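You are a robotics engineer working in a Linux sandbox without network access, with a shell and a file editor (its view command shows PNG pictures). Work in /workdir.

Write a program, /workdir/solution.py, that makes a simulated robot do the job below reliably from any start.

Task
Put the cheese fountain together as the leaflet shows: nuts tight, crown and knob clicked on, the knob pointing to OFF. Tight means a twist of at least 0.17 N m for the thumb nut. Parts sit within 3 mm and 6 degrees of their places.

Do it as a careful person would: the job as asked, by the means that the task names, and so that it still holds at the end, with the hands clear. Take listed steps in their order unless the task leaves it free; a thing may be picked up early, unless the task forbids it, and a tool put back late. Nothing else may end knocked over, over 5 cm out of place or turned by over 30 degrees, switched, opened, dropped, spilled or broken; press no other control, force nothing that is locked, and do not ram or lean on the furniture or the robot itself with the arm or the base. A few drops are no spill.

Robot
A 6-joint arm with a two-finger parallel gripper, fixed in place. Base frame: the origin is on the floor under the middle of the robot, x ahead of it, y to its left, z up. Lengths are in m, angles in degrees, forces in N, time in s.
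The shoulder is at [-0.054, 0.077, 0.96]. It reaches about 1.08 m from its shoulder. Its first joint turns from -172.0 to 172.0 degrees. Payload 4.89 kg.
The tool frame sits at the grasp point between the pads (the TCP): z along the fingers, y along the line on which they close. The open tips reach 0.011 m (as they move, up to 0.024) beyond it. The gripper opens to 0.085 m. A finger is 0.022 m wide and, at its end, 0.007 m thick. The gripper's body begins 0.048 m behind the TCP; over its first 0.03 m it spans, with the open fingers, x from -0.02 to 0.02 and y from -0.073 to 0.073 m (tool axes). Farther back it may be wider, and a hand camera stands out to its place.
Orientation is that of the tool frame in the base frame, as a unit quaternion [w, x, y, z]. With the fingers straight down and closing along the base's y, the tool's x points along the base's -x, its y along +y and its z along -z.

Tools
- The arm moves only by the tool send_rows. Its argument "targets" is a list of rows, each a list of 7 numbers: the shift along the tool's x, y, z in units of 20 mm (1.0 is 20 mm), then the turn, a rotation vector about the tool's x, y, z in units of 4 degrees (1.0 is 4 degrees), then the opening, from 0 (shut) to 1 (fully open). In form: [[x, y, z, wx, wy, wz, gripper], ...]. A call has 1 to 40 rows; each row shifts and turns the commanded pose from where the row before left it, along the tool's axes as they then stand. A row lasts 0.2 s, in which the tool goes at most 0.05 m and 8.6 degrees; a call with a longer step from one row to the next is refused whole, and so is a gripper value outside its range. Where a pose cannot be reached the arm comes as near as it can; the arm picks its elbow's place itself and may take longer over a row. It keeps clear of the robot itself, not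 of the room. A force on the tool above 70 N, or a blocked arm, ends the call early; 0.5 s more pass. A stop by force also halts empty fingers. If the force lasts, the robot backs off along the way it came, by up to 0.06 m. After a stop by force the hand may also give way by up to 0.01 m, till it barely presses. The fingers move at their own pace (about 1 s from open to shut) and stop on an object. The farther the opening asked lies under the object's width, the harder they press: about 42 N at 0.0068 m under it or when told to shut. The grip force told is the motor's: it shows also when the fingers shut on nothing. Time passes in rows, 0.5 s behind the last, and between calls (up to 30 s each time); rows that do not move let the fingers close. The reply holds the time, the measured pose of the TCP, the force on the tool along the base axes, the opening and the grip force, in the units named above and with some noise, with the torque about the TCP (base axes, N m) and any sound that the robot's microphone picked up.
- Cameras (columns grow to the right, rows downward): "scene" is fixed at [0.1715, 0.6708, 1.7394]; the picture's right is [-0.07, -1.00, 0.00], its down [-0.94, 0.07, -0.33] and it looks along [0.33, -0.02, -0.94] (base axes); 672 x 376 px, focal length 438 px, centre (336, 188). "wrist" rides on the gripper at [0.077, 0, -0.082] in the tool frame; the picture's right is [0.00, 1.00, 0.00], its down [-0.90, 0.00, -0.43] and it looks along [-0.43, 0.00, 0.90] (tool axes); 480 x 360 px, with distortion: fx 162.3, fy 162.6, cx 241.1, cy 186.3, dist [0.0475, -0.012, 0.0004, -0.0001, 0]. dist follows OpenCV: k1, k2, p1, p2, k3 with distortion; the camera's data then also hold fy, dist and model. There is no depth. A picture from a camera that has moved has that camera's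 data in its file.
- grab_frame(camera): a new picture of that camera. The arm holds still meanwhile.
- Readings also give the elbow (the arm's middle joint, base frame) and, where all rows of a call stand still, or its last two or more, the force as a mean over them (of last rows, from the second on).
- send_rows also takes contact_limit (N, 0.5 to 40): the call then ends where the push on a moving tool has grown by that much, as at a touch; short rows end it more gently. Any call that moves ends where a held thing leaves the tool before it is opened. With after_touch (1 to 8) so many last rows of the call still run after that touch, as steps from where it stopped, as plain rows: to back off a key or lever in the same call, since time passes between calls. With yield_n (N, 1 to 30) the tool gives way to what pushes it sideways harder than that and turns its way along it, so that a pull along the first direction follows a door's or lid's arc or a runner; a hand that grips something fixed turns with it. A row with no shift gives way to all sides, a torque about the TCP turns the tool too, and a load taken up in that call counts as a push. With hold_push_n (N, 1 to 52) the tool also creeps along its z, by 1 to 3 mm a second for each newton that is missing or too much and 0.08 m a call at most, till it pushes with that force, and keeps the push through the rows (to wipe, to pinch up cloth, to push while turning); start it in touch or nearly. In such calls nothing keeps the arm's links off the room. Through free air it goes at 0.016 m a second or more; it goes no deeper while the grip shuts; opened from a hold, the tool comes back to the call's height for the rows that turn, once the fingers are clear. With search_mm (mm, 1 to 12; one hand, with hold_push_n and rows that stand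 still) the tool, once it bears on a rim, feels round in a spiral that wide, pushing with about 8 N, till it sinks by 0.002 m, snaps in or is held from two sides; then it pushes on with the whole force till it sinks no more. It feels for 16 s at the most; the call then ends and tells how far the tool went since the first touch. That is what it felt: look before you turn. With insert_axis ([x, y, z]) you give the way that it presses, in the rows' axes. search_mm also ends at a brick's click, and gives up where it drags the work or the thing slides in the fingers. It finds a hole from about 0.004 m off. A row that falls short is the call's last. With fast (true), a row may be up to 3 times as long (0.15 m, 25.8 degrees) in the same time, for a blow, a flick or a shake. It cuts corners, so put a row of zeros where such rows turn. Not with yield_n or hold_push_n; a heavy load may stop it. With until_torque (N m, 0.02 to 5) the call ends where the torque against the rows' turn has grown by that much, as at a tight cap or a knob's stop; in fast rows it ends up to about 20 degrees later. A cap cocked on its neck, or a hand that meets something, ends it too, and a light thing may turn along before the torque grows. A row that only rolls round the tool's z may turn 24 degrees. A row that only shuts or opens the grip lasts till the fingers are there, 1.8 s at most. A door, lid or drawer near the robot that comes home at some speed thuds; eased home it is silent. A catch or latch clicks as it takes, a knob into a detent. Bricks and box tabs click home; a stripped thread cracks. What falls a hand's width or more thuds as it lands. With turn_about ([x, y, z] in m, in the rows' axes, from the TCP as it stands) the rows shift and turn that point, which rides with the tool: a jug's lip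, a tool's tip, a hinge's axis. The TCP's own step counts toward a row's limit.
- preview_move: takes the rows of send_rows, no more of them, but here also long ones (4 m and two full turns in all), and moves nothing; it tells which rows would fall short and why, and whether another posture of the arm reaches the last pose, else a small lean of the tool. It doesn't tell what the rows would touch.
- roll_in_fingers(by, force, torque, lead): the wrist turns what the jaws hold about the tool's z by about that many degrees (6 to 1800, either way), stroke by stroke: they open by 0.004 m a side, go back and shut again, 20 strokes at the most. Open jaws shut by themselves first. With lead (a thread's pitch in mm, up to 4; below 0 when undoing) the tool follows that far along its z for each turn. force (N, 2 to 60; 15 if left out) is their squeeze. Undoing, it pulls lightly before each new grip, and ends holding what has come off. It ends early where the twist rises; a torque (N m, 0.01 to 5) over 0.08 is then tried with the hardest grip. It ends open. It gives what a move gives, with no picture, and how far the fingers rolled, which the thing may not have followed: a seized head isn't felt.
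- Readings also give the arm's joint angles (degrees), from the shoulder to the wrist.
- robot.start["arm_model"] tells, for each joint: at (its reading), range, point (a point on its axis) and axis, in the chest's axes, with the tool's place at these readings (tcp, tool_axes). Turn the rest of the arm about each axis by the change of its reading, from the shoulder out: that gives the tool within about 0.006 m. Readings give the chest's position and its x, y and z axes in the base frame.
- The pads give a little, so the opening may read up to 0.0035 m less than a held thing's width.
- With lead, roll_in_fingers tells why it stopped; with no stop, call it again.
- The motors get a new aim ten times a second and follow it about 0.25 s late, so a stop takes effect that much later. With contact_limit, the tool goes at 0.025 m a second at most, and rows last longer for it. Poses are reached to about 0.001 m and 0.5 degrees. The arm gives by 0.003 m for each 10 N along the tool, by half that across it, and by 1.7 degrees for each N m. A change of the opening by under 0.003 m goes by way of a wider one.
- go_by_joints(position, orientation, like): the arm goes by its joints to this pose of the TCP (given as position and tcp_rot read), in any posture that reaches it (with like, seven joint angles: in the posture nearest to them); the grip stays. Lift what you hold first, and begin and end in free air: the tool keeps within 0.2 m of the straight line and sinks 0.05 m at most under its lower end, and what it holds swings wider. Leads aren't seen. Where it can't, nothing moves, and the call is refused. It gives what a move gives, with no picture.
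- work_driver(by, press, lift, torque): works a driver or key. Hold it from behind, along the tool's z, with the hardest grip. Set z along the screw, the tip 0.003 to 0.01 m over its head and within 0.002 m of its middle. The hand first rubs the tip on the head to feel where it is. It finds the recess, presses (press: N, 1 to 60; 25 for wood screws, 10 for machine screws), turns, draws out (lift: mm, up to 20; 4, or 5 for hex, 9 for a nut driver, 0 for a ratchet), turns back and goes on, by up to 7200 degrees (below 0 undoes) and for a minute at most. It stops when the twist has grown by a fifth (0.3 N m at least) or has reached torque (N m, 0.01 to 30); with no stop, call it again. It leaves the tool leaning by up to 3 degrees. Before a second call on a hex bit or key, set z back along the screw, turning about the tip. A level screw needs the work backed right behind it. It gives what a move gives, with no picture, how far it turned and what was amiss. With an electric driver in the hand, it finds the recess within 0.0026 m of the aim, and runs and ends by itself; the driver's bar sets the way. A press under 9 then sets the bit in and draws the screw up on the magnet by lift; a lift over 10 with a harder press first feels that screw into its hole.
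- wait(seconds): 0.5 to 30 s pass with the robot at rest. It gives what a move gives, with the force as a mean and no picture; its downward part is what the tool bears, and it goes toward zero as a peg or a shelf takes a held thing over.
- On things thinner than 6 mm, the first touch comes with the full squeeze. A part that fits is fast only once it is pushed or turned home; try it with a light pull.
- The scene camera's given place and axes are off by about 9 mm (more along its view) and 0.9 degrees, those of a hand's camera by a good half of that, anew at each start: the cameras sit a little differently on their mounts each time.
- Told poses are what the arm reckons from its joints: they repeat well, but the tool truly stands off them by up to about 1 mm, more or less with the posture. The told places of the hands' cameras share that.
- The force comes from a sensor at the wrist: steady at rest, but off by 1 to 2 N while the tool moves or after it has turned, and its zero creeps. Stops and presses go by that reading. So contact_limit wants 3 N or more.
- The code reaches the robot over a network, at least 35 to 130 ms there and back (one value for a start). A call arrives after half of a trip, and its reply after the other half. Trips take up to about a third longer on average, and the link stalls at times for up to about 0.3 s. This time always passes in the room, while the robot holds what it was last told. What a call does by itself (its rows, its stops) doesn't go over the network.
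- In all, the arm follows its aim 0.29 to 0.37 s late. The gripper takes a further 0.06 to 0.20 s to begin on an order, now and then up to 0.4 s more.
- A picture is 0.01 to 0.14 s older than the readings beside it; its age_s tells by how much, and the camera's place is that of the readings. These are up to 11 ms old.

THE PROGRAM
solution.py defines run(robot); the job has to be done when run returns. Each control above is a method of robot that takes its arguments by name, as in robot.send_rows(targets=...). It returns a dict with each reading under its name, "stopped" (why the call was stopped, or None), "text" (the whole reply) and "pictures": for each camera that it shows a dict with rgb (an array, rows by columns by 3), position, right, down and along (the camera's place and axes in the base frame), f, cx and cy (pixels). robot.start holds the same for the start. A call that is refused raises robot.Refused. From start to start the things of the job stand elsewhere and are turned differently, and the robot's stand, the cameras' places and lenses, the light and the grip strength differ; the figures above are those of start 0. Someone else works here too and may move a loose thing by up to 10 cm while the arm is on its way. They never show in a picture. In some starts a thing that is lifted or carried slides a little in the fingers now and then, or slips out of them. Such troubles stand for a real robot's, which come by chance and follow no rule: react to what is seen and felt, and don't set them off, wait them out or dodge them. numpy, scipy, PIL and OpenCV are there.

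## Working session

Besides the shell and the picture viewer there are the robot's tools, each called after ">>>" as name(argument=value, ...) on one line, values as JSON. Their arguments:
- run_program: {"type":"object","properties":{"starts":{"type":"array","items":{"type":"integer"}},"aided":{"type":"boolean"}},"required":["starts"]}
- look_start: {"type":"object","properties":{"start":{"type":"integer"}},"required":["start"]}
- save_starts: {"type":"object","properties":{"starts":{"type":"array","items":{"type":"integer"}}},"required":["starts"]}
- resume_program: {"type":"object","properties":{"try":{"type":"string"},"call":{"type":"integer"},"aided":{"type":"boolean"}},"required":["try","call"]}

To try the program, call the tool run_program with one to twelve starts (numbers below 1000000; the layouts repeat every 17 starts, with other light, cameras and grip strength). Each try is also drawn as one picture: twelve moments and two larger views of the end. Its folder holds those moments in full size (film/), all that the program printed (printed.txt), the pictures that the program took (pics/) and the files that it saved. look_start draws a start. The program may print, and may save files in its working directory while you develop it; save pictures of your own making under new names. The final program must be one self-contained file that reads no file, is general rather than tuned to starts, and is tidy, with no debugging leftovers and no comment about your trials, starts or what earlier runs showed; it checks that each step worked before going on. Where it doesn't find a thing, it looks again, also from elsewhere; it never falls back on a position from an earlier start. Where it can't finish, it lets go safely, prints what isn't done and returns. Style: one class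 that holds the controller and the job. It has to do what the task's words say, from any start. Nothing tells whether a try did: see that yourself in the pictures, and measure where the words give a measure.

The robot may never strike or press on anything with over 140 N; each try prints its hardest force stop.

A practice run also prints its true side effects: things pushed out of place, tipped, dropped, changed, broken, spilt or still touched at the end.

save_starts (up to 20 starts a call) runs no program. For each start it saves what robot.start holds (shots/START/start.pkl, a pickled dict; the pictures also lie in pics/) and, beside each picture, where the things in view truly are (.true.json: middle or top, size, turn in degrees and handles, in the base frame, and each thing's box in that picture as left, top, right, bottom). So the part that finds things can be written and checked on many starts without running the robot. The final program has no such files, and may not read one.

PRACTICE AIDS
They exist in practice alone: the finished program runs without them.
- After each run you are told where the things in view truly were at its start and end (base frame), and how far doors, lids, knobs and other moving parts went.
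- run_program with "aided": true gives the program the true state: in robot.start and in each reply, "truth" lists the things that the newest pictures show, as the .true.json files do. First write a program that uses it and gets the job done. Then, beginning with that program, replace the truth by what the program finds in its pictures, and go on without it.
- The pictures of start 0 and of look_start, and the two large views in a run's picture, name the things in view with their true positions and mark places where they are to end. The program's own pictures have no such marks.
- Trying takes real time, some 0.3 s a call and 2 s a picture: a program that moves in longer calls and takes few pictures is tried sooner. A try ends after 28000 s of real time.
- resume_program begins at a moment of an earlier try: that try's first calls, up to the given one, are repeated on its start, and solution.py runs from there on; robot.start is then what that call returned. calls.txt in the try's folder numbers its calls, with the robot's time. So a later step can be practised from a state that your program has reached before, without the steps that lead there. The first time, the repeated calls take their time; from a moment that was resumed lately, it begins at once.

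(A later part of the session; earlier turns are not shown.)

```bash
cd /workdir/dev; wc -l p*.py; cat p6_job.py
```

```text
  151 p1_vision.py
  271 p2_edges.py
  135 p3_parts.py
  159 p4_arm.py
  243 p5_room.py
  757 p6_job.py
 1716 total


# ---------------------------------------------------------------- the job

# Places of the tool against the base, with yaw and pitch; the last two serve the calibration alone.
SURVEY = [(-0.12, 0, 0.34, 0, 5), (-0.10, -0.18, 0.29, 0, 10), (-0.02, -0.18, 0.28, 0, 40),
          (-0.10, -0.20, 0.27, -80, 5), (-0.12, 0.08, 0.25, -50, 20), (-0.06, 0.14, 0.25, 0, 40),
          (-0.16, 0.16, 0.27, 30, 10), (-0.10, -0.10, 0.27, 90, 5), (-0.16, 0, 0.25, 150, 0)]
LOOSE_THINGS = ["auger", "tower", "bearing", "knob", "small tier", "medium tier", "large tier", "nut 1", "nut 2",
                "crown", "cup 1", "cup 2", "cup 3", "cup 4"]
ATTEMPTS = 8
FAINT = 0.18
APPROACH = 0.015
LIFT = 0.04
NUT_PITCH = 35
NUT_FREE, NUT_LIGHT = 0.033, 0.02
TWISTS = [0.3] * 6 + [0.23] * 10


class FountainBuilder:
    """Drives the arm and does the job. A step that cannot go on raises RuntimeError."""

    def __init__(self, robot):
        self.robot = robot
        self.snapped = False
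        self.take(robot.start)
        self.aim = self.home = self.tool
        self.opening = FULL_OPENING
        self.correction = np.zeros(6)
        self.things = {}
        self.room = None
        self.held = None
        self.hold = None
        self.in_hand = None
        self.stood = None
        self.done = []

    # ------------------------------------------------------------ moving

    def take(self, reply):
        w, *xyz = reply["tcp_rot"]
        self.reply = reply
        self.tool = pose(reply["position"], Rotation.from_quat([*xyz, w]).as_matrix())
        self.width = min(max(reply["grip_width"], 0.0), FULL_OPENING)
        self.listen(reply)

    def listen(self, reply):
        for sound in re.findall("snap|click|pop", reply.get("heard") or ""):
            self.snapped = sound != "pop"

    def send(self, poses, openings=None, **options):
        """Runs the tool through poses and tells whether it got to the last of them.

        Rows are steps from the controller's aim, which is never told. It is summed from the steps, rounded
        as the controller takes them, and kept near the measured pose whenever the tool is free.
        """
        goals = list(zip(poses, openings or [self.opening] * len(poses)))
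        for first in range(0, len(goals), 40):
            path, rows = [self.aim], []
            for goal, self.opening in goals[first:first + 40]:
                step = seen_from(path[-1], goal)
                shift, swing = step.place.round(4), turn_vector(step.axes).round(1)
                path.append(joined(path[-1], pose(shift, turn(swing))))
                rows.append(np.r_[shift / 0.02, swing / 4, self.opening / FULL_OPENING].tolist())
            self.take(self.robot.send_rows(targets=rows, **options))
            if self.reply["stopped"]:
                on_line = "row's line" in self.reply["stopped"]
                self.aim = nearest_on(path, self.tool) if on_line else self.tool
            elif np.linalg.norm(self.reply["force"]) < 7 and not options:
                self.aim = drawn_toward(path[-1], self.tool, 0.8 * MM, 0.35)
            else:
                self.aim = path[-1]
            if self.held and (self.width < self.hold.width / 2 - 0.002 or "left the tool" in self.reply["text"]):
                self.held = None
                raise RuntimeError("it slipped out of the fingers")
            if self.reply["stopped"]:
                return False
        return True

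    def slide(self, goal, step=0.01, **options):
        return self.send(line_poses(self.aim, goal, step) + [goal], **options)

    def set_opening(self, *openings):
        self.send([self.aim] * len(openings), [min(opening, FULL_OPENING) for opening in openings])

    def balls(self):
        balls = hand_balls(self.width)
        if self.held:
            balls = np.vstack([balls, small_balls(carried_by(self.in_hand, shape_of(self.held).skin))])
        return balls

    def others(self, *skip):
        """Shapes and poses of the things that are known."""
        return [(shape_of(name), at) for name, at in self.things.items() if name not in skip]

    def gaps(self, balls, *skip):
        return np.min([gaps(form, at, balls) for form, at in self.others(*skip)], 0)

    def clearance(self, tools, balls, name=None):
        """For each pose, the least distance to anything of the arm and of balls that ride with the tool.

        At a named part, which is left out, the fingers may go beyond the work area.
        """
        balls = np.vstack([part for tool in tools for part in (placed(balls, tool), arm_balls(tool))])
        walls = room_gaps(self.room, balls)
        if name:
            walls = np.where(balls[:, 3] > 0.008, walls, balls[:, 2] - balls[:, 3] - self.room.place[2] + MM)
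        return np.minimum(self.gaps(balls, name), walls).reshape(len(tools), -1).min(1)

    def route(self, goal, balls):
        """Way points of the lowest free way to a pose."""
        start, best = self.aim, None
        at_ends = self.clearance([start, goal], balls) - 0.002
        for level in [0.0, *np.arange(min(start.place[2], goal.place[2]) + 0.02, 1.3, 0.02)]:
            up, over = (within_reach(shifted(end, (level - end.place[2]) * UP)) if level > end.place[2] else end
                        for end in (start, goal))
            points = [start, up, *turn_points(up, over), over, goal]
            points = [b for a, b in zip([None] + points, points) if a is not b]
            path = [at for a, b in zip(points, points[1:]) for at in line_poses(a, b, 0.015, 6)]
            if all(reachable(at, 0.25) for at in path):
                away = np.array([[np.linalg.norm((at.place - end.place)[:2]) for end in (start, goal)] for at in path])
                need, room = np.minimum((at_ends + 0.1 * away).min(1), 0.02), self.clearance(path, balls)
                lack = (need - room).max()
                if lack <= 0:
                    return points
                if np.all(room > np.minimum(need, 0.003)) and (best is None or lack < best[0] - MM):
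                    best = lack, points
        if best is None:
            raise RuntimeError("there is no free way for the hand")
        return best[1]

    def travel(self, goal, opening=None):
        """Takes the hand to a pose by a free way; the fingers narrow before it sets out or widen as it arrives."""
        if opening and opening < self.opening:
            self.set_opening(opening)
        points = self.route(goal, self.balls())
        path = [at for a, b in zip(points, points[1:]) for at in line_poses(a, b, 0.045, 7.5)] + [goal]
        openings = [self.opening] * (len(path) - 2) + [opening or self.opening] * 2
        if not self.send(path, openings):
            raise RuntimeError(f"the hand was stopped on its way ({self.reply['stopped']})")

    def carry(self, goal):
        """Takes a held part to the fountain, low over the table while there is room, where a fall does least harm."""
        start, balls, last = self.aim, self.balls(), None
        level = pose([*goal.place[:2], start.place[2]], goal.axes)
        points = [start, *turn_points(start, level), level]
        for at in [at for a, b in zip(points, points[1:]) for at in line_poses(a, b, 0.015, 6)]:
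            skin = carried_by(joined(at, self.in_hand), shape_of(self.held).skin) - self.things["base"].place
            column = [shifted(at, up * UP) for up in (0.03, 0.06, 0.09, 0.12)]
            if np.hypot(*skin[:, :2].T).min() < BOWL_RADIUS + 0.03 or self.clearance(column, balls).min() < 0.015:
                break
            if reachable(at) and self.clearance([at], balls) > 0.02:
                last = at
        if last and np.linalg.norm(last.place - start.place) > 0.02:
            self.travel(last)
        self.travel(goal)

    # ------------------------------------------------------------ finding things

    def look(self, margin=0.003):
        reply = self.robot.grab_frame(camera="wrist")
        self.listen(reply)
        view = make_view(reply["pictures"]["wrist"], self.correction)
        view.tool = self.tool
        mask_hand(view, self.tool, self.width, margin)
        if self.held:
            view.carried = [(shape_of(self.held), self.part())]
        return view

    def find_base(self):
        view = make_view(self.robot.grab_frame(camera="scene")["pictures"]["scene"])
        bowl = shape(SHAPES["base"].lathes[0])
        found = search(bowl, pose(on_level(view, view.centre, TABLE_HEIGHT)[0]), [view], 0.45, 3)[0]
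        if found.score < 0.3:
            raise RuntimeError("it is nowhere to be seen")
        return best_turn(SHAPES["base"], found, [view], range(0, 360, 2))

    def lookouts(self, attempt):
        """Poses from which the hand camera overlooks the table, slightly other ones at each attempt."""
        aside = 0.02 * heading(137 * attempt) * (attempt > 0)
        return [joined(self.room, pose(place + aside, hand_axes(yaw, pitch))) for *place, yaw, pitch in SURVEY]

    def glide(self, goal):
        """Moves straight to a pose high over the table."""
        if not self.slide(goal, 0.045):
            raise RuntimeError(f"the hand was stopped on its way ({self.reply['stopped']})")

    def survey(self, attempt):
        """Calibrates the hand camera and finds the base and all that stands round it."""
        self.things, self.correction, views = {}, np.zeros(6), []
        inward = -0.05 * (attempt % 3) * heading(bearing_of(self.home.place - ARM_AXIS))
        self.glide(pose([*(self.home.place + inward)[:2], 1.1], self.home.axes))
        self.room = self.find_base()
        for at in self.lookouts(attempt):
            self.glide(at)
            views.append(self.look(0.009))
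        self.correction = calibrate(views)
        for view in views:
            correct_view(view, self.correction)
            mask_hand(view, view.tool, self.width, 0.003)
        self.room = self.things["base"] = fountain_near(SHAPES["base"], self.room, views, 0.05)
        self.find_leaflets(views[:7])
        self.find_upright(LOOSE_THINGS, views[:7])
        if not all(name in self.things for name in SEATS):
            self.look_round(ATTEMPTS)

    def look_round(self, attempt, doubtful=None):
        """Measures the fountain and all loose parts anew, and searches for those that are gone or in doubt."""
        views = []
        for at in self.lookouts(attempt)[:7]:
            self.travel(at, FULL_OPENING)
            views.append(self.look())
        if self.see_fountain(views) < 0.35:
            self.set_base(fountain_near(assembly(self.done), self.things["base"], views, 0.12))
        lost = [name for name in SEATS if name not in self.done
                and (name == doubtful or name not in self.things or not self.confirm(name, views))]
        last_seen = {name: self.things.pop(name, None) for name in lost}
        if "auger" in lost:
            self.find_upright(["auger"], views)
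        for name in lost:
            if name not in self.things:
                self.find_stray(name, views, last_seen[name])

    def find_leaflets(self, views):
        """Finds the boards that stand behind this kit and the next one."""
        form = SHAPES["leaflet"]
        for name, left in (("leaflet 1", 0.05), ("leaflet 2", -0.52)):
            at = joined(self.room, pose([0.17, left, 0]))
            at = best_of(search(form, spun(at, yaw), views, 0.11, 1, self.others())[0] for yaw in range(-12, 13, 3))
            at = fit(form, at, views, (5, 5, 0, 0, 0, 2), self.others())
            if at.score > 0.2:
                self.things[name] = at

    def standing(self, kind, views, level=0.0):
        """The best matches on the whole table for a thing that stands upright, best first."""
        form, others, found = SHAPES[kind], self.others("rest"), []
        middle = pose(carried_by(self.room, np.array([-0.04, -0.03, level])))
        for at in search(shape(form.lathes[0]), middle, views, 0.42, 12, others[:1]):
            if kind == "tower":
                at = best_turn(form, at, views, range(0, 180, 3), others)
            found.append(fit(form, at, views, (3, 3, 0, 0, 0, 3 * (kind == "tower")), others))
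        return sorted(found, key=lambda one: -one.score)

    def find_upright(self, names, views):
        """Finds things that stand upright, apart from those known."""
        for kind in dict.fromkeys(map(kind_of, names)):
            looks, level = ("auger on its rest", REST_HEIGHT) if kind == "auger" else (kind, 0)
            wanted = [name for name in names if kind_of(name) == kind]
            for at in self.standing(looks, views, level):
                at = with_spin(kind, at, views) if wanted else at
                if wanted and self.is_vacant(kind, at) and looks_right(kind, at, views):
                    self.things[wanted.pop(0)] = at
                    if kind == "auger":
                        self.things["rest"] = shifted(at, -REST_HEIGHT * UP)

    def is_vacant(self, kind, at):
        return all(np.linalg.norm((at.place - other.place)[:2]) > footprint(name) + footprint(kind) - 0.005
                   for name, other in self.things.items()
                   if shape_of(name).lathes and (name, kind) != ("rest", "auger"))

    def find_stray(self, name, views, last_seen):
        """Finds a part however it lies, on the table, in the bowl or over its seat, and checks that from near by."""
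        form, others = shape_of(name), self.others()
        loose = self.others("base", *self.done)
        spots = unexplained_spots([without(view, others) for view in views], self.room, form.size)
        views = [without(view, loose) for view in views]
        spots += [at.place for at in self.standing(kind_of(name), views)[:3]]
        if last_seen:
            spots.append(np.r_[middle_of(form, last_seen)[:2], self.room.place[2]])
        if form.size < 0.04:
            spots += [carried_by(self.things["base"], 0.055 * spoke + BOWL_FLOOR * UP) for spoke in spokes(6)]
        guesses = [lying_near(name, spot, views, others) for spot in spots] + [self.over_seat(name, views)]
        taken = [middle_of(form, at) for other, at in self.things.items() if shape_of(other) is form]
        for guess in sorted(guesses, key=lambda one: -one.score)[:6]:
            middle = middle_of(form, guess)
            level = max(lowest(form, guess), self.room.place[2])
            if guess.score > 0.6 * least_score(name) and all(np.linalg.norm(middle - one) > 0.015 for one in taken):
                taken.append(middle)
                near = [without(view, loose) for view in self.look_closely(name, guess)] or views
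                fits = [lying_near(name, np.r_[middle[:2], level], near, others), settled(name, guess, near, others)]
                at = max(fits, key=lambda at: at.score - 20 * max(self.room.place[2] - lowest(form, at), 0))
                if looks_right(kind_of(name), at, near) and lowest(form, at) > self.room.place[2] - 0.005:
< truncated lines 291-457 >
...l = joined(at, one)
                if tilt_of(tool) > 110 and (placed(balls, tool)[:, 2] - balls[:, 3]).min() > self.room.place[2]:
                    awkward = least / 3 + abs(one.pads[0]) / 0.007 + ((180 - tilt_of(tool)) / 40) ** 2
                    plans.append((self.merit(name, tool, one) - awkward - ((180 - tilt_of(one)) / 60) ** 2, least, one))
        for merit, least, one in sorted(plans, key=lambda plan: -plan[0])[:25]:
            if merit > -np.inf and self.plan_setting_down(name, one, least):
                return one
        raise RuntimeError("the hand has no room to take it")

    def fetch(self, name):
        """Picks a part up in a hold that also suits its seat, setting it down anew first where that is needed."""
        for attempt in range(5):
            if name not in self.things:
                raise RuntimeError("it is nowhere to be seen")
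            one, spin = self.plan_grasp(name)
            if one:
                self.pick(name, one)
                if not spin:
                    return
                self.put_down(spun(self.stood, spin))
            else:
                self.pick(name, self.plan_righting(name))
                one = moved_hold(self.hold, seen_from(self.part(), self.tool))
                self.put_down(self.plan_setting_down(name, one, least_tilt(name, one)) or self.stood)
                self.stand_back()
                self.look_round(attempt, name)
        raise RuntimeError("no hold on it suits its seat")

    def pick(self, name, one):
        """Grips and lifts a part."""
        views, axes, pads = [], joined(self.things[name], one).axes, carried_by(one, one.pads)

        def goal():
            return pose(carried_by(self.things[name], pads) - axes @ one.pads, axes)

        def check():
            views.append(self.look())
            in_sight = len(edges_in_view(shape_of(name), self.things[name], views[-1], self.others(name))[0]) > 50
            if in_sight and not (self.confirm(name, views[-1:]) and self.confirm(name, views)):
                raise RuntimeError("it is not where it was")

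        self.travel(joined(goal(), pose(one.back)), one.opening)
        check()
        if not self.slide(goal(), contact_limit=4):
            short = (self.tool.place - goal().place) @ axes @ unit(one.back)
            if short > 0.003:
                raise RuntimeError("the hand met something near it")
            pads += one.axes @ unit(one.back) * (short + MM)
        check()
        if np.linalg.norm(goal().place - self.tool.place) > MM:
            self.slide(shifted(self.aim, goal().place - self.tool.place))
        self.set_opening(one.width + 0.004, 0)
        if abs(self.width - one.width) > 0.004:
            self.set_opening(one.opening)
            raise RuntimeError("the fingers missed it")
        self.held, self.hold, self.stood = name, one, self.things.pop(name)
        self.in_hand = seen_from(self.tool, self.stood)
        self.in_hand.place[1] -= carried_by(self.in_hand, pads)[1]
        if not self.slide(shifted(self.aim, LIFT * UP), contact_limit=10):
            self.slide(self.tool_at(self.stood), contact_limit=15)
            self.let_go()
            raise RuntimeError("it is held fast")
        self.see_held(self.look())

    def put_down(self, at):
        self.travel(self.tool_at(shifted(at, LIFT * UP)))
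        self.see_held(self.look())
        if self.slide(self.tool_at(shifted(at, 0.006 * UP)), contact_limit=5):
            self.sink(0.016)
        self.let_go()

    def let_go(self):
        """Opens the fingers and takes the hand back off the part."""
        width = self.width
        self.things[self.held], self.held = self.part(), None
        self.set_opening(width + self.hold.opening - self.hold.width)
        if self.width < width + 0.004:
            raise RuntimeError("the fingers do not come off it")
        self.slide(joined(self.aim, pose(self.hold.back)))

    # ------------------------------------------------------------ fitting

    def seat_merit(self, name, spin):
        tool = self.tool_at(spun(self.seat_of(name), spin))
        return self.merit(name, tool, self.hold, (SEATS[name].entry + APPROACH / 2) * tool.axes[2])

    def bring(self, name):
        """Carries the held part to just over the mouth of its seat."""
        where, views = SEATS[name], []
        spin = max(range(0, 360, PERIODS.get(name, 6)), key=lambda spin: self.seat_merit(name, spin))

        def over(height):
            if self.seat_merit(name, spin) == -np.inf:
                raise RuntimeError("the hand has no room at its seat")
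            return self.tool_at(spun(shifted(self.seat_of(name), height * UP), spin))

        self.carry(over(where.entry + APPROACH))
        if not self.see_work(name, views) and name != "tower":  # the tower's plate hides the bowl from up there
            raise RuntimeError("the fountain is not where it was")
        self.slide(over(where.entry + 0.005), contact_limit=5)
        if where.entry > where.mouth:
            self.slide(over(where.mouth + 0.005), contact_limit=5)
        if not self.see_work(name, views):
            raise RuntimeError("the fountain is not where it was")
        self.slide(over(where.mouth + 0.003), contact_limit=5)
        self.hold.back = GRIPS[kind_of(name)].rise * self.aim.axes[2]

    def centre_on(self, place):
        for _ in range(2):
            miss = (place - self.part().place) * [1, 1, 0]
            if np.abs(miss).max() < 0.6 * MM:
                break
            self.send([shifted(self.aim, 0.8 * np.clip(miss, -0.01, 0.01) * (np.abs(miss) > 0.6 * MM))])

    def sink(self, depth, limit=4):
        count = int(np.ceil(depth / 0.002))
        return self.send([shifted(self.aim, -depth * (k + 1) / count * UP) for k in range(count)], contact_limit=limit)

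    def insert(self, name):
        """Lowers the held part onto its seat, feeling round for the way in where it catches."""
        goal = self.seat_of(name).place + THREAD_LENGTH * UP * (kind_of(name) == "nut")
        offsets = [radius * MM * heading(yaw + yaw_of(self.tool))
                   for radius, step in ((0, 360), (1.1, 90), (2.2, 60)) for yaw in range(0, 360, step)]
        self.snapped = False
        for offset in offsets:
            self.centre_on(goal + offset)
            for push in (6, 8, 11, 14):
                before = self.part().place[2] - goal[2]
                inside = before < SEATS[name].mouth / 2
                self.sink(max(before, 0) + 0.006, push if inside else 6)
                height = self.part().place[2] - goal[2]
                if self.snapped if name in SNAP_FITS else height < 0.0025:
                    return
                if height < -0.003:
                    raise RuntimeError("it went past its seat")
                if before - height < 0.5 * MM and not inside:
                    break
                self.send([self.tool])
            self.send([shifted(self.tool, 0.002 * UP)])
            self.see_held(self.look())
            if tilt_of(self.part()) > UPRIGHT:
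                break
        raise RuntimeError("it does not go onto its seat")

    def see_seated(self, name):
        """Measures a part that has just been let go on its seat."""
        views = [self.look()]
        at = fit(shape_of(name), self.things[name], views, (1, 1, 1, 1, 1, name == "tower"), self.others(name))
        if at.score < (0.12 if name == "auger" else 0.25):
            raise RuntimeError("it is not seen on its seat")
        self.things[name] = with_spin(name, at, views)

    def is_seated(self, name):
        if name not in self.things:
            return False
        at = seen_from(self.seat_of(name), self.things[name])
        return (np.linalg.norm(at.place[:2]) < 0.003 and tilt_of(at) < 4
                and -0.004 < at.place[2] < 0.003 + THREAD_LENGTH * (kind_of(name) == "nut")
                and abs(wrap(yaw_of(at), PERIODS.get(name, 1))) < 4.5 and (self.snapped or name not in SNAP_FITS))

    # ------------------------------------------------------------ the nuts

    def round_nut(self, name, yaw):
        """The tool's pose that holds a nut on its stud, at a yaw against the base."""
        return joined(pose(self.things[name].place, self.things["base"].axes), hold(name, yaw, NUT_PITCH))

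    def stroke_range(self, name):
        """The highest and the lowest yaw between which the hand can turn round a nut on its stud."""
        balls, free = hand_balls(GRIPS["nut"].opening), []
        down = self.seat_of(name).place - self.things[name].place
        for yaw in bearing_of(-SEATS[name].offset) + np.arange(-90, 91, 3):
            tool = shifted(self.round_nut(name, yaw), down)
            if reachable(shifted(tool, 0.01 * UP)) and self.clearance([tool], balls[balls[:, 2] < 0.005], name) > 0.004:
                free.append(yaw)
        longest = max(np.split(free, np.flatnonzero(np.diff(free) > 4) + 1), key=len)
        if len(longest) < 10:
            raise RuntimeError("the hand has no room to turn it")
        return longest[-1], longest[0]

    def arc(self, name, last, step=8):
        """Poses of the hand on its way round a nut to a yaw."""
        change = wrap(last - yaw_of(seen_from(self.things["base"], self.aim)))
        count = max(1, int(np.ceil(abs(change) / step)))
        pace = np.r_[0.5, np.ones(count - 1), 0.5]
        return [self.round_nut(name, last - (1 - share) * change) for share in np.cumsum(pace) / count]

    def regrip(self, name, yaw, opening):
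        path = [self.aim, *self.arc(name, yaw)]
        if not self.send(path + path[-1:] * 2, [NUT_FREE] * (len(path) + 1) + [opening]):
            raise RuntimeError("the hand was stopped on its way round it")
        if abs(self.width - GRIPS["nut"].width) > 0.0022:
            raise RuntimeError("the fingers missed it")

    def see_nut(self, name):
        """Measures a nut on its stud; its distance from the camera is taken from the fountain, which shows it better.

        A small sideways change is not followed, or the strokes would walk the base over the table.
        """
        self.set_opening(GRIPS["nut"].opening)
        views = [self.look()]
        self.see_fountain(views)
        at = pose([*self.seat_of(name).place[:2], self.things[name].place[2]], turn(yaw_of(self.tool) * UP))
        at = fit(SHAPES["nut"], at, views, (0.1, 1.5, 0.7, 0, 0, 0), self.others(name))
        if at.score < 0.15:
            raise RuntimeError("it is not seen on its stud")
        self.things[name] = drawn_toward(pose([*self.things[name].place[:2], at.place[2]]), at, 2 * MM, 0)

    def run_down(self, name, high, low):
        """Turns a nut down to the tower's plate, with a grip so light that the fingers slip there."""
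        thread = min(self.things[name].place[2] - self.seat_of(name).place[2], THREAD_LENGTH)
        gain = (high - low) / 360 * THREAD_LEAD
        for stroke in range(int(np.ceil(thread / gain)), 0, -1):
            self.regrip(name, high, NUT_LIGHT)
            self.send(self.arc(name, low), until_torque=TWISTS[0])
            self.things[name] = shifted(self.things[name], -gain * UP)
            if stroke % 3 == 1:
                self.see_nut(name)

    def draw_tight(self, name, high, low):
        """Turns a nut on in slow, firm strokes; tells whether two in a row ended at the twist asked for."""
        stops = 0
        for twist in TWISTS:
            self.regrip(name, min(high, low + 54), 0)
            self.send(self.arc(name, low, 4), until_torque=twist)
            stops = stops + 1 if "torque" in (self.reply["stopped"] or "") else 0
            self.see_nut(name)
            if stops == 2:
                return True
        return False

    def screw_down(self, name):
        high, low = self.stroke_range(name)
        one = hold(name, 0, NUT_PITCH)
        merit, entry = max((self.merit(name, self.round_nut(name, yaw), one, 0.025 * one.axes[2]), yaw)
                           for yaw in np.arange(low, high, 6))
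        if merit == -np.inf:
            raise RuntimeError("the hand has no room to get at it")
        self.travel(shifted(self.round_nut(name, entry), 0.025 * UP), one.opening)
        self.see_nut(name)
        if not self.slide(self.round_nut(name, entry), contact_limit=4):
            raise RuntimeError("the hand met something near it")
        self.run_down(name, high, low)
        tight = self.draw_tight(name, high, low)
        self.send(self.arc(name, entry))
        self.slide(shifted(self.aim, 0.025 * UP))
        self.see_nut(name)
        if not tight or self.things[name].place[2] > self.seat_of(name).place[2] + 0.003:
            raise RuntimeError("it does not draw tight on the plate")

    # ------------------------------------------------------------ the whole

    def stand_back(self):
        """Puts a held part back where it stood, and takes the hand up off the work."""
        if self.held:
            self.see_held(self.look())
            self.put_down(self.stood)
        else:
            self.set_opening(max(self.opening, self.width + 0.008))
            self.slide(within_reach(shifted(self.aim, 0.05 * UP)), contact_limit=15)

    def mount(self, name, attempt):
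        """Does one step of the leaflet; after any trouble it looks round first."""
        if attempt:
            self.stand_back()
            self.look_round(attempt, None if self.is_seated(name) else name)
        if not self.is_seated(name):
            self.fetch(name)
            self.bring(name)
            self.insert(name)
            self.let_go()
            self.see_seated(name)
        if not self.is_seated(name):
            raise RuntimeError("it does not sit right")
        if kind_of(name) == "nut":
            self.screw_down(name)
        self.done.append(name)
        self.snapped = False

    def leave(self, attempt):
        """Takes the empty hand clear of everything."""
        self.stand_back()
        if self.things:
            self.travel(self.lookouts(attempt)[0], FULL_OPENING)

    def persist(self, name, step):
        """Tries a step until it works, and tells whether it did."""
        for attempt in range(ATTEMPTS):
            try:
                step(attempt)
                return True
            except (RuntimeError, ValueError, self.robot.Refused) as trouble:
                self.report(name, trouble)
        return False

    def report(self, name, trouble):
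        print(f"{name}: {trouble}")

    def build(self):
        if self.persist("base", self.survey):
            for name in SEATS:
                if not self.persist(name, partial(self.mount, name)):
                    break
        self.persist("hand", self.leave)
        missing = [name for name in SEATS if name not in self.done]
        print("Not done: " + ", ".join(missing) if missing else "The fountain is together.")


def run(robot):
    FountainBuilder(robot).build()
```

```bash
cd /workdir/dev; cat p5_room.py; cat harness.py; cat x11.py
```

```text
# ---------------------------------------------------------------- room to move

def line_gaps(points, starts, ends):
    run, toward = ends - starts, points[:, None] - starts
    share = np.clip((toward * run).sum(2) / (run * run).sum(1), 0, 1)
    return np.linalg.norm(toward - share[..., None] * run, axis=2).min(1)


def gaps(form, at, balls):
    """Distance of each ball from the surface of a placed shape; only a lower bound where it is far."""
    local = (balls[:, :3] - at.place) @ at.axes
    result = np.linalg.norm(local - form.middle, axis=1) - form.size
    near = result - balls[:, 3] < 0.05
    exact = [line_gaps(np.c_[np.hypot(*(local[near] - body.at)[:, :2].T), local[near, 2]],
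                       body.profile[:-1], body.profile[1:]) for body in form.lathes]
    if len(form.faces):
        exact.append((local[near] @ form.faces[:, :3].T + form.faces[:, 3]).max(1))
    result[near] = np.min(exact, 0)
    return result - balls[:, 3]


def room_gaps(room, balls):
    """Distance of each ball from the table and from whatever may stand round the kit's work area."""
    ahead, left, height = ((balls[:, :3] - room.place) @ room.axes).T
    beyond = [(0.29 - ahead, 0.28), (0.335 - left, 0.18), (left + 0.41, 0.08)]
    return np.min([height] + [np.maximum(inside, height - top) for inside, top in beyond], 0) - balls[:, 3]


def small_balls(points):
    return np.c_[points, np.full(len(points), MM)]


# ---------------------------------------------------------------- holds

RELEASE_HEIGHT = 0.004


def grip(width, gap, across, level, pitches, rise=40):
    """How to hold an upright part: its width, the free gap at each finger, where its axis leaves the pads'
    end (along the tool's x) and how high over its foot (all in mm), and the pitches that suit, best first."""
    return SimpleNamespace(width=width * MM, opening=min(FULL_OPENING, (width + 2 * gap) * MM), level=level * MM,
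                           point=np.array([across * MM, 0, tip_depth(width * MM)]), pitches=pitches, rise=rise * MM)


GRIPS = {
    "auger": grip(26.6, 12, 10, 128, (35, 45), 68),
    "tower": grip(36.4, 10, 10, 139, (45, 52, 58), 50),
    "nut": grip(23.6, 7, 3, 8, (35, 28)),
    "large tier": grip(55, 7, 11, 27.3, (47, 42)),
    "medium tier": grip(50, 7, 11, 23.3, (44, 38)),
    "small tier": grip(45, 7, 11, 20, (35, 28)),
    "crown": grip(57, 7, 5, 12, (25, 18)),
    "bearing": grip(15.2, 6, 3, 22, (22, 15)),
    "knob": grip(29.2, 6, 1, 5, (12, 6)),
}

# Where a part can be pinched however it lies: distance from its axis, height and width in mm,
# and the slope of the wall there.
PINCHES = {
    "auger": [(0, 80, 26.6, 0), (0, 120, 26.6, 0)],
    "tower": [(0, 82, 46, 0), (0, 118, 41, 0), (0, 152, 36.4, 0)],
    "nut": [(0, 15.2, 23.6, 0)],
    "large tier": [(0, 33, 55, 0), (60, 7, 2.5, 44)],
    "medium tier": [(0, 29, 50, 0), (47, 7, 2.5, 40)],
    "small tier": [(0, 26, 45, 0), (37.5, 6, 2.5, 33)],
    "crown": [(0, 5, 44.4, 0), (0, 24, 57, 0)],
    "bearing": [(0, 10, 34.6, 0), (0, 25, 15.2, 0)],
    "knob": [(0, 9, 29.2, 0)],
}


def hold(name, yaw, pitch):
    """A hold on an upright part: the tool's pose in the part's axes, the width and the opening,
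    and, in the tool's axes, the place of the pads and the way back off the part."""
    how, axes = GRIPS[kind_of(name)], hand_axes(yaw, pitch)
    return SimpleNamespace(place=how.level * UP - axes @ how.point, axes=axes, width=how.width, opening=how.opening,
                           pads=how.point + 0.008 * axes[2], back=how.rise * axes[2])


def pinch_holds(name):
    """Holds on a part from all sides in which the hand touches it with the pads alone."""
    for (radius, height, width, slope), across in product(PINCHES[kind_of(name)], (0, -7, 7)):
        pads = np.array([across * MM, 0, tip_depth(width * MM) - 4 * MM])
        balls = np.vstack([hand_balls(width * MM), hand_balls((width + 14) * MM)])
        for flip, pitch in product((0, 180) if radius else (0,), range(-180, 180, 6)):
            axes = turn([slope, 0, 0]) @ hand_axes(flip, pitch)
            one = SimpleNamespace(place=np.array([0, radius, height]) * MM - axes @ pads, axes=axes, width=width * MM,
                                  opening=(width + 14) * MM, pads=pads, back=-0.045 * UP)
            if gaps(shape_of(name), pose(np.zeros(3)), placed(balls, one)).min() > (-2.5 if radius else -1) * MM:
                yield one


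def moved_hold(one, at):
    return SimpleNamespace(**{**vars(one), **vars(at)})


def leaning(one, tilt):
    """Axes of a part that leans by a tilt so as to raise the hand that holds it."""
    return turn(tilt * heading(bearing_of(one.axes[:, 2]) + 90))


def least_tilt(name, one):
    """How near to upright a part in a hold can be set down before the hand meets the table."""
    balls = hand_balls(one.opening)
    for tilt in range(0, 181, 5):
        tool = joined(resting(shape_of(name), leaning(one, tilt), RELEASE_HEIGHT * UP), one)
        if tilt_of(tool) > 94 and np.all(placed(balls, tool)[:, 2] > balls[:, 3] + 0.003 - 0.06 * np.minimum(balls[:, 2], 0)):
            return tilt
    return 180


# ---------------------------------------------------------------- ways for the hand

def hand_yaw(tool):
    """The hand's yaw, counted on through the range of the last joint."""
    middle = bearing_of(tool.place - ARM_AXIS) - 10
    return middle + wrap(yaw_of(tool) - middle)


def within_reach(tool):
    """The pose, drawn toward the robot as far as the arm's length calls for."""
    inward = -heading(bearing_of(tool.place - ARM_AXIS))
    for _ in range(40):
        if arm_posture(tool).spare > 0.012:
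            break
        tool = shifted(tool, 0.01 * inward)
    return tool


def turn_points(start, end):
    """A half-way point where a large turn of the hand could otherwise take the wrong way round."""
    change = hand_yaw(end) - hand_yaw(start)
    if abs(change) < 120:
        return []
    return [within_reach(pose((start.place + end.place) / 2, turn(change / 2 * UP) @ start.axes))]


def nearest_on(path, at):
    """The pose along a path that is nearest to a given one."""
    def change(a, b):
        return np.r_[b.place - a.place, 0.002 * turn_vector(b.axes @ a.axes.T)]

    options = []
    for start, end in zip(path, path[1:]):
        run = change(start, end)
        run *= np.clip(change(start, at) @ run / (run @ run + 1e-15), 0, 1)
        options.append(pose(start.place + run[:3], turn(run[3:] / 0.002) @ start.axes))
    return min(options, key=lambda one: np.linalg.norm(change(one, at)))


# ---------------------------------------------------------------- knowing parts in pictures

def least_score(kind):
    return {"tower": 0.28, "auger": 0.2}.get(kind, 0.36)


def looks_right(kind, at, views):
    red, green, _ = contrast(shape(SHAPES[kind].lathes[0]), at, views)
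    return at.score > least_score(kind) and (kind == "cup" or (red - green > 0.25) == (kind in RED_PARTS))


def oddness(shift, angle):
    """How much better a held part has to match for such a move in the fingers to be believed; it mostly sinks."""
    rise = shift[..., 2]
    return 12 * np.linalg.norm(shift[..., :2], axis=-1) + np.maximum(15 * rise, -3 * rise) + 0.005 * abs(angle)


def with_spin(name, at, views):
    """A part's fitted pose, turned about its axis as its pointer or its flight shows."""
    score = at.score
    if name == "auger":
        at = best_turn(SHAPES[name], at, views, range(0, 360, 10))
        score = match(SHAPES[name], at, views)
    elif name == "knob":
        at = with_pointer(at, views)
    at.score = score
    return at


def fountain_near(form, at, views, radius):
    """The fountain's pose, searched for within a radius."""
    at = best_turn(form, search(form, at, views, radius, 2)[0], views, range(-30, 31, 2))
    at = fit(form, at, views, (5, 5, 5, 0, 0, 3))
    if at.score < 0.28:
        raise RuntimeError("the fountain is not seen clearly")
    return at


def without(view, known):
    """A picture in which known things are blanked out."""
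    free = view.clear.copy()
    for form, at in known:
        for piece in form.pieces:
            cv2.fillConvexPoly(free, cv2.convexHull(project(view, carried_by(at, piece)).astype(np.int32)), 0)
    return SimpleNamespace(**{**vars(view), "clear": cv2.erode(free, np.ones((5, 5)))})


def unexplained_spots(views, room, size):
    """Places on the table where the pictures show curves and corners, or another colour than the table's."""
    spots = carried_by(room, grid(0.45, 0.005))
    side = round(len(spots) ** 0.5)
    inside = (room_gaps(room, small_balls(spots + 0.03 * UP)) > -0.02).reshape(side, side)
    curves, colours, count, best = 0, 0, 0.7, []
    for view in views:
        grain = grain_map(view, 0.5) * view.clear[..., None]
        blur = min(0.6 * size, 0.025) * view.focal[0] / (view.place - room.place)[2]
        sums = cv2.GaussianBlur(np.dstack([grain, np.linalg.norm(grain, axis=2), view.clear]), (0, 0), blur)
        curved = (sums[..., 2] - np.linalg.norm(sums[..., :2], axis=2)) / (sums[..., 3] + 0.2)
        pixels = project(view, spots + 0.015 * UP).reshape(side, side, 2)
        free, tone = sample(view.clear, pixels) * inside, sample(view.tone, pixels)
        red, _, blue = np.moveaxis(tone - np.median(tone[free > 0.9], 0), 2, 0)
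        curves += np.sqrt(np.abs(sample(curved, pixels))) * free
        colours += np.clip((red - blue) / 0.12, 0, 1) * (red > -0.1) * free
        count += free
    for scores in (curves / count, cv2.GaussianBlur(colours / count, (0, 0), size / 3 / 0.005)):
        scores = scores.ravel()
        for _ in range(4):
            best.append(spots[scores.argmax()])
            scores[np.linalg.norm(spots - best[-1], axis=1) < 0.04] = 0
    return best


def settled(name, at, views, others):
    """A part's pose fitted freely, and set truly upright if it is nearly so."""
    form, spin = shape_of(name), 8 * (len(shape_of(name).lines) > 0)
    at = fit(form, at, views, (2, 2, 2, 8, 8, spin), others, about=pose(middle_of(form, at), at.axes))
    if tilt_of(at) < UPRIGHT:
        level = fit(form, pose(at.place, turn(yaw_of(at) * UP)), views, (2, 2, 1, 0, 0, spin), others)
        at = level if level.score > at.score - 0.04 else at
    return at


def lying_near(name, spot, views, others):
    """The best match for a part that lies in any way near a spot."""
    form, tile, guesses = shape_of(name), grid(0.027, 0.003), []
    for axes in ways_to_lie(name):
        at = resting(form, axes, spot)
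        scores = sweep(form, at, views, tile, 1.2, others)
        guesses.append((scores.max(), shifted(at, tile[scores.argmax()])))
    guesses = guesses[:1] + sorted(guesses, key=lambda guess: -guess[0])[:8]
    return best_of(settled(name, at, views, others) for _, at in guesses)


import pickle,base64,re,time,traceback,sys
np.set_printoptions(precision=2,suppress=True,linewidth=200)
STOPON=();LOG=[];REC={'views':{},'fits':[],'states':{}};CALL=[0]
def log(*a): LOG.append(' '.join(str(x) for x in a))
def ps(at): return '%s t%s y%.1f'%(np.round(at.place*1000,1),np.round(np.degrees(at.axes[:2,2]),1),yaw_of(at))+(' s%.2f'%at.score if hasattr(at,'score') else '')
class Spy:
    def __init__(s,r): s.r=r;s.start=r.start;s.Refused=r.Refused;s.truth=None
    def __getattr__(s,n):
        def f(**k):
            o=getattr(s.r,n)(**k);CALL[0]+=1
            fr=sys._getframe(1);names=[]
            while fr and len(names)<4 and fr.f_code.co_name!='run': names.append(fr.f_code.co_name);fr=fr.f_back
            if o.get('truth'): s.truth=o['truth']
            if 'position' in o:
                log('#%d'%CALL[0],'%.0fs'%o['t'],'<'.join(x for x in names if x!='send'),len(k.get('targets',[])),{a:b for a,b in k.items() if a not in('targets','insert_axis')} or '',np.round(np.array(o['position'])*1000,1),'F',o.get('mean force',o['force']),'T',o['wrist_torque'],'w%.1f g%.0f'%(o['grip_width']*1000,o['grasp_force']),(o['stopped'] or '').replace('the force on the tool changed by as much as was asked','CONTACT').split('; the commanded')[0],{a:b for a,b in o.items() if a not in('stopped','text','t','position','tcp_rot','force','mean force','wrist_torque','grip_width','grasp_force','joint angles','truth','pictures','elbow','chest position','chest axes') and 'joints allow' not in a and 'stopped'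 not in a} or '')
                REC.setdefault('text',{})[CALL[0]]=o['text']
            elif n=='grab_frame':
                REC.setdefault('truth',{})[CALL[0]]=o.get('truth')
            return o
        return f
_make_view=make_view
def make_view(p,*a):
    v=_make_view(p,*a);v.call=CALL[0];flush(10);LIVE.append(v);return v
LIVE=[]
def flush(keep=0):
    while len(LIVE)>(keep if CALL[0]<22 else 0):
        v=LIVE.pop(0);REC['views'][v.call]={k:(cv2.imencode('.png',x)[1] if k=='rgb' else cv2.imencode('.png',(x*255).astype(np.uint8))[1] if k=='clear' else x) for k,x in v.__dict__.items() if k not in('tone','grain')}
_fit=fit
def fit(form,at,views,*a,**k):
    r=_fit(form,at,views,*a,**k);who=sys._getframe(1).f_code.co_name
    kind=[n for n,f in SHAPES.items() if f is form]+['base']*(who=='see_fountain')
    if kind and not(who=='see_held' and a[0][0]==1) and who not in('standing','search','find_upright','settled','<listcomp>','<genexpr>'):
        REC['fits'].append((kind[0],r.place,r.axes,[v.call for v in views],r.score,who));log('   fit',who,kind[0],[v.call for v in views],ps(r),'d',np.round((r.place-at.place)*1000,1))
    return r
KEEP=('aim','opening','correction','things','room','held','hold','in_hand','stood','snapped','done','extra')
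class Dev(FountainBuilder):
    def __init__(s,robot,state=None):
        super().__init__(Spy(robot));s.extra={}
        if state:
            n,d=pickle.loads(base64.b64decode(state));s.__dict__.update(d);CALL[0]=n
    def mark(s,name):
        REC['states'][name]=base64.b64encode(pickle.dumps((CALL[0],{k:getattr(s,k) for k in KEEP if hasattr(s,k)}))).decode();log('== MARK',name,CALL[0])
    def tell(s,name):
        s.true({'large tier':'large','medium tier':'medium','small tier':'small'}.get(name,kind_of(name)),'fountain base')
    def true(s,*names):
        for t in s.robot.truth or []:
            if any(n in t['name'] for n in names): log('   TRUE',t['name'],t['centre'],'yaw',t['yaw'],'tilt',t['tilt'],t['foot_top_z'])
    def report(s,name,e):
        log('ERROR',name,e);print(name,e)
        if not isinstance(e,RuntimeError): log(traceback.format_exc())
        s.look();make_view(s.robot.grab_frame(camera='scene')['pictures']['scene']);s.tell(name);s.mark('error%d'%CALL[0])
        if any(w in str(e) for w in STOPON): raise KeyboardInterrupt(str(e))
    def see_held(s,v):
        a=s.in_hand;super().see_held(v);d=(s.in_hand.place-a.place)*1000;r=turn_vector(s.in_hand.axes@a.axes.T)
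        if np.linalg.norm(d)>1.6 or np.linalg.norm(r)>2.5: log('SLID',s.held,v.call,np.round(d,1),np.round(r,1));s.tell(s.held)
    def look(s,*a):
        v=super().look(*a);v.drift=np.r_[(s.tool.place-s.aim.place)*1000,turn_vector(s.tool.axes@s.aim.axes.T)];return v
    def send(s,*a,**k):
        y=yaw_of(s.aim);r=super().send(*a,**k)
        if 'until_torque' in k and (not r or s.opening==0): log('TWIST',k['until_torque'],'firm' if s.opening==0 else 'light','turned %.0f'%wrap(y-yaw_of(s.tool)),'free' if r else 'STOP','g%.0f'%s.reply['grasp_force'],'Tz',s.reply['wrist_torque'][2],[t['yaw'] for t in s.robot.truth or [] if t['name']=='thumb nut' and np.linalg.norm(t['centre']-s.tool.place)<.04])
        return r
    def let_go(s):
        log('LETGO',s.held,np.round(((s.part().place-s.seat_of(s.held).place)@turn(yaw_of(s.tool)*UP))*1000,1));super().let_go()
    def persist(s,name,step):
        s.mark('before '+name);r=super().persist(name,step)
        if name=='base':
            for n,a in s.things.items(): log('THING',n,ps(a))
        if name in SEATS:
            s.tell(name)
            if name in s.things: log('CHECK',name,r,'%.0fs'%s.reply['t'],ps(seen_from(s.seat_of(name),s.things[name])))
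        return r
    def do(s,*names): return all(s.persist(n,partial(s.mount,n)) for n in names)
    def find_stray(s,name,*a):
        super().find_stray(name,*a);log('STRAY',name,name in s.things and (ps(s.things[name]),round(tilt_of(s.things[name])),np.round(middle_of(shape_of(name),s.things[name])*1000)));s.tell(name)
    def plan_righting(s,name):
        s.mark('right%d'%CALL[0]);one=super().plan_righting(name);at=s.things[name]
        log('RIGHT',name,'tilt %.0f w%.0f p%.0f least %d'%(tilt_of(at),one.width*1000,180-tilt_of(joined(at,one)),least_tilt(name,one)));return one
_looks_right=looks_right
def looks_right(kind,at,views):
    r=_looks_right(kind,at,views)
    if len(views)<4: log('LOOKS',kind,r,[v.call for v in views],ps(at),round(tilt_of(at)));REC['fits'].append((kind,at.place,at.axes,[v.call for v in views],at.score,'looks'))
    return r
def run(robot):
    d=Dev(robot,STATE)
    try: experiment(d)
    except BaseException: log(traceback.format_exc());print(traceback.format_exc()[-200:])
    d.mark('end')
    open('log.txt','w').write('\n'.join(LOG)+'\n')
    flush();import resource;open('log.txt','a').write('MEM %d CPU %d\n'%(resource.getrusage(0).ru_maxrss/1000,time.process_time()))
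    pickle.dump(REC,open('rec.pkl','wb'))
DROPPED=set(SKIP:=())
def experiment(s):
    work=s.see_work
    skip=['auger','tower'] if s.home.place[0]<0.1 else ['auger'] if s.home.place[0]<0.35 else []
    def see_work(name,views):
        if name not in DROPPED and name not in skip:
            DROPPED.add(name);s.mark('drop '+name);log('TIPPED',name);s.set_opening(s.width+0.006);s.set_opening(0);s.held=None;raise RuntimeError('dropped')
        return work(name,views)
    s.see_work=see_work
    s.build()
ATTEMPTS=5
```

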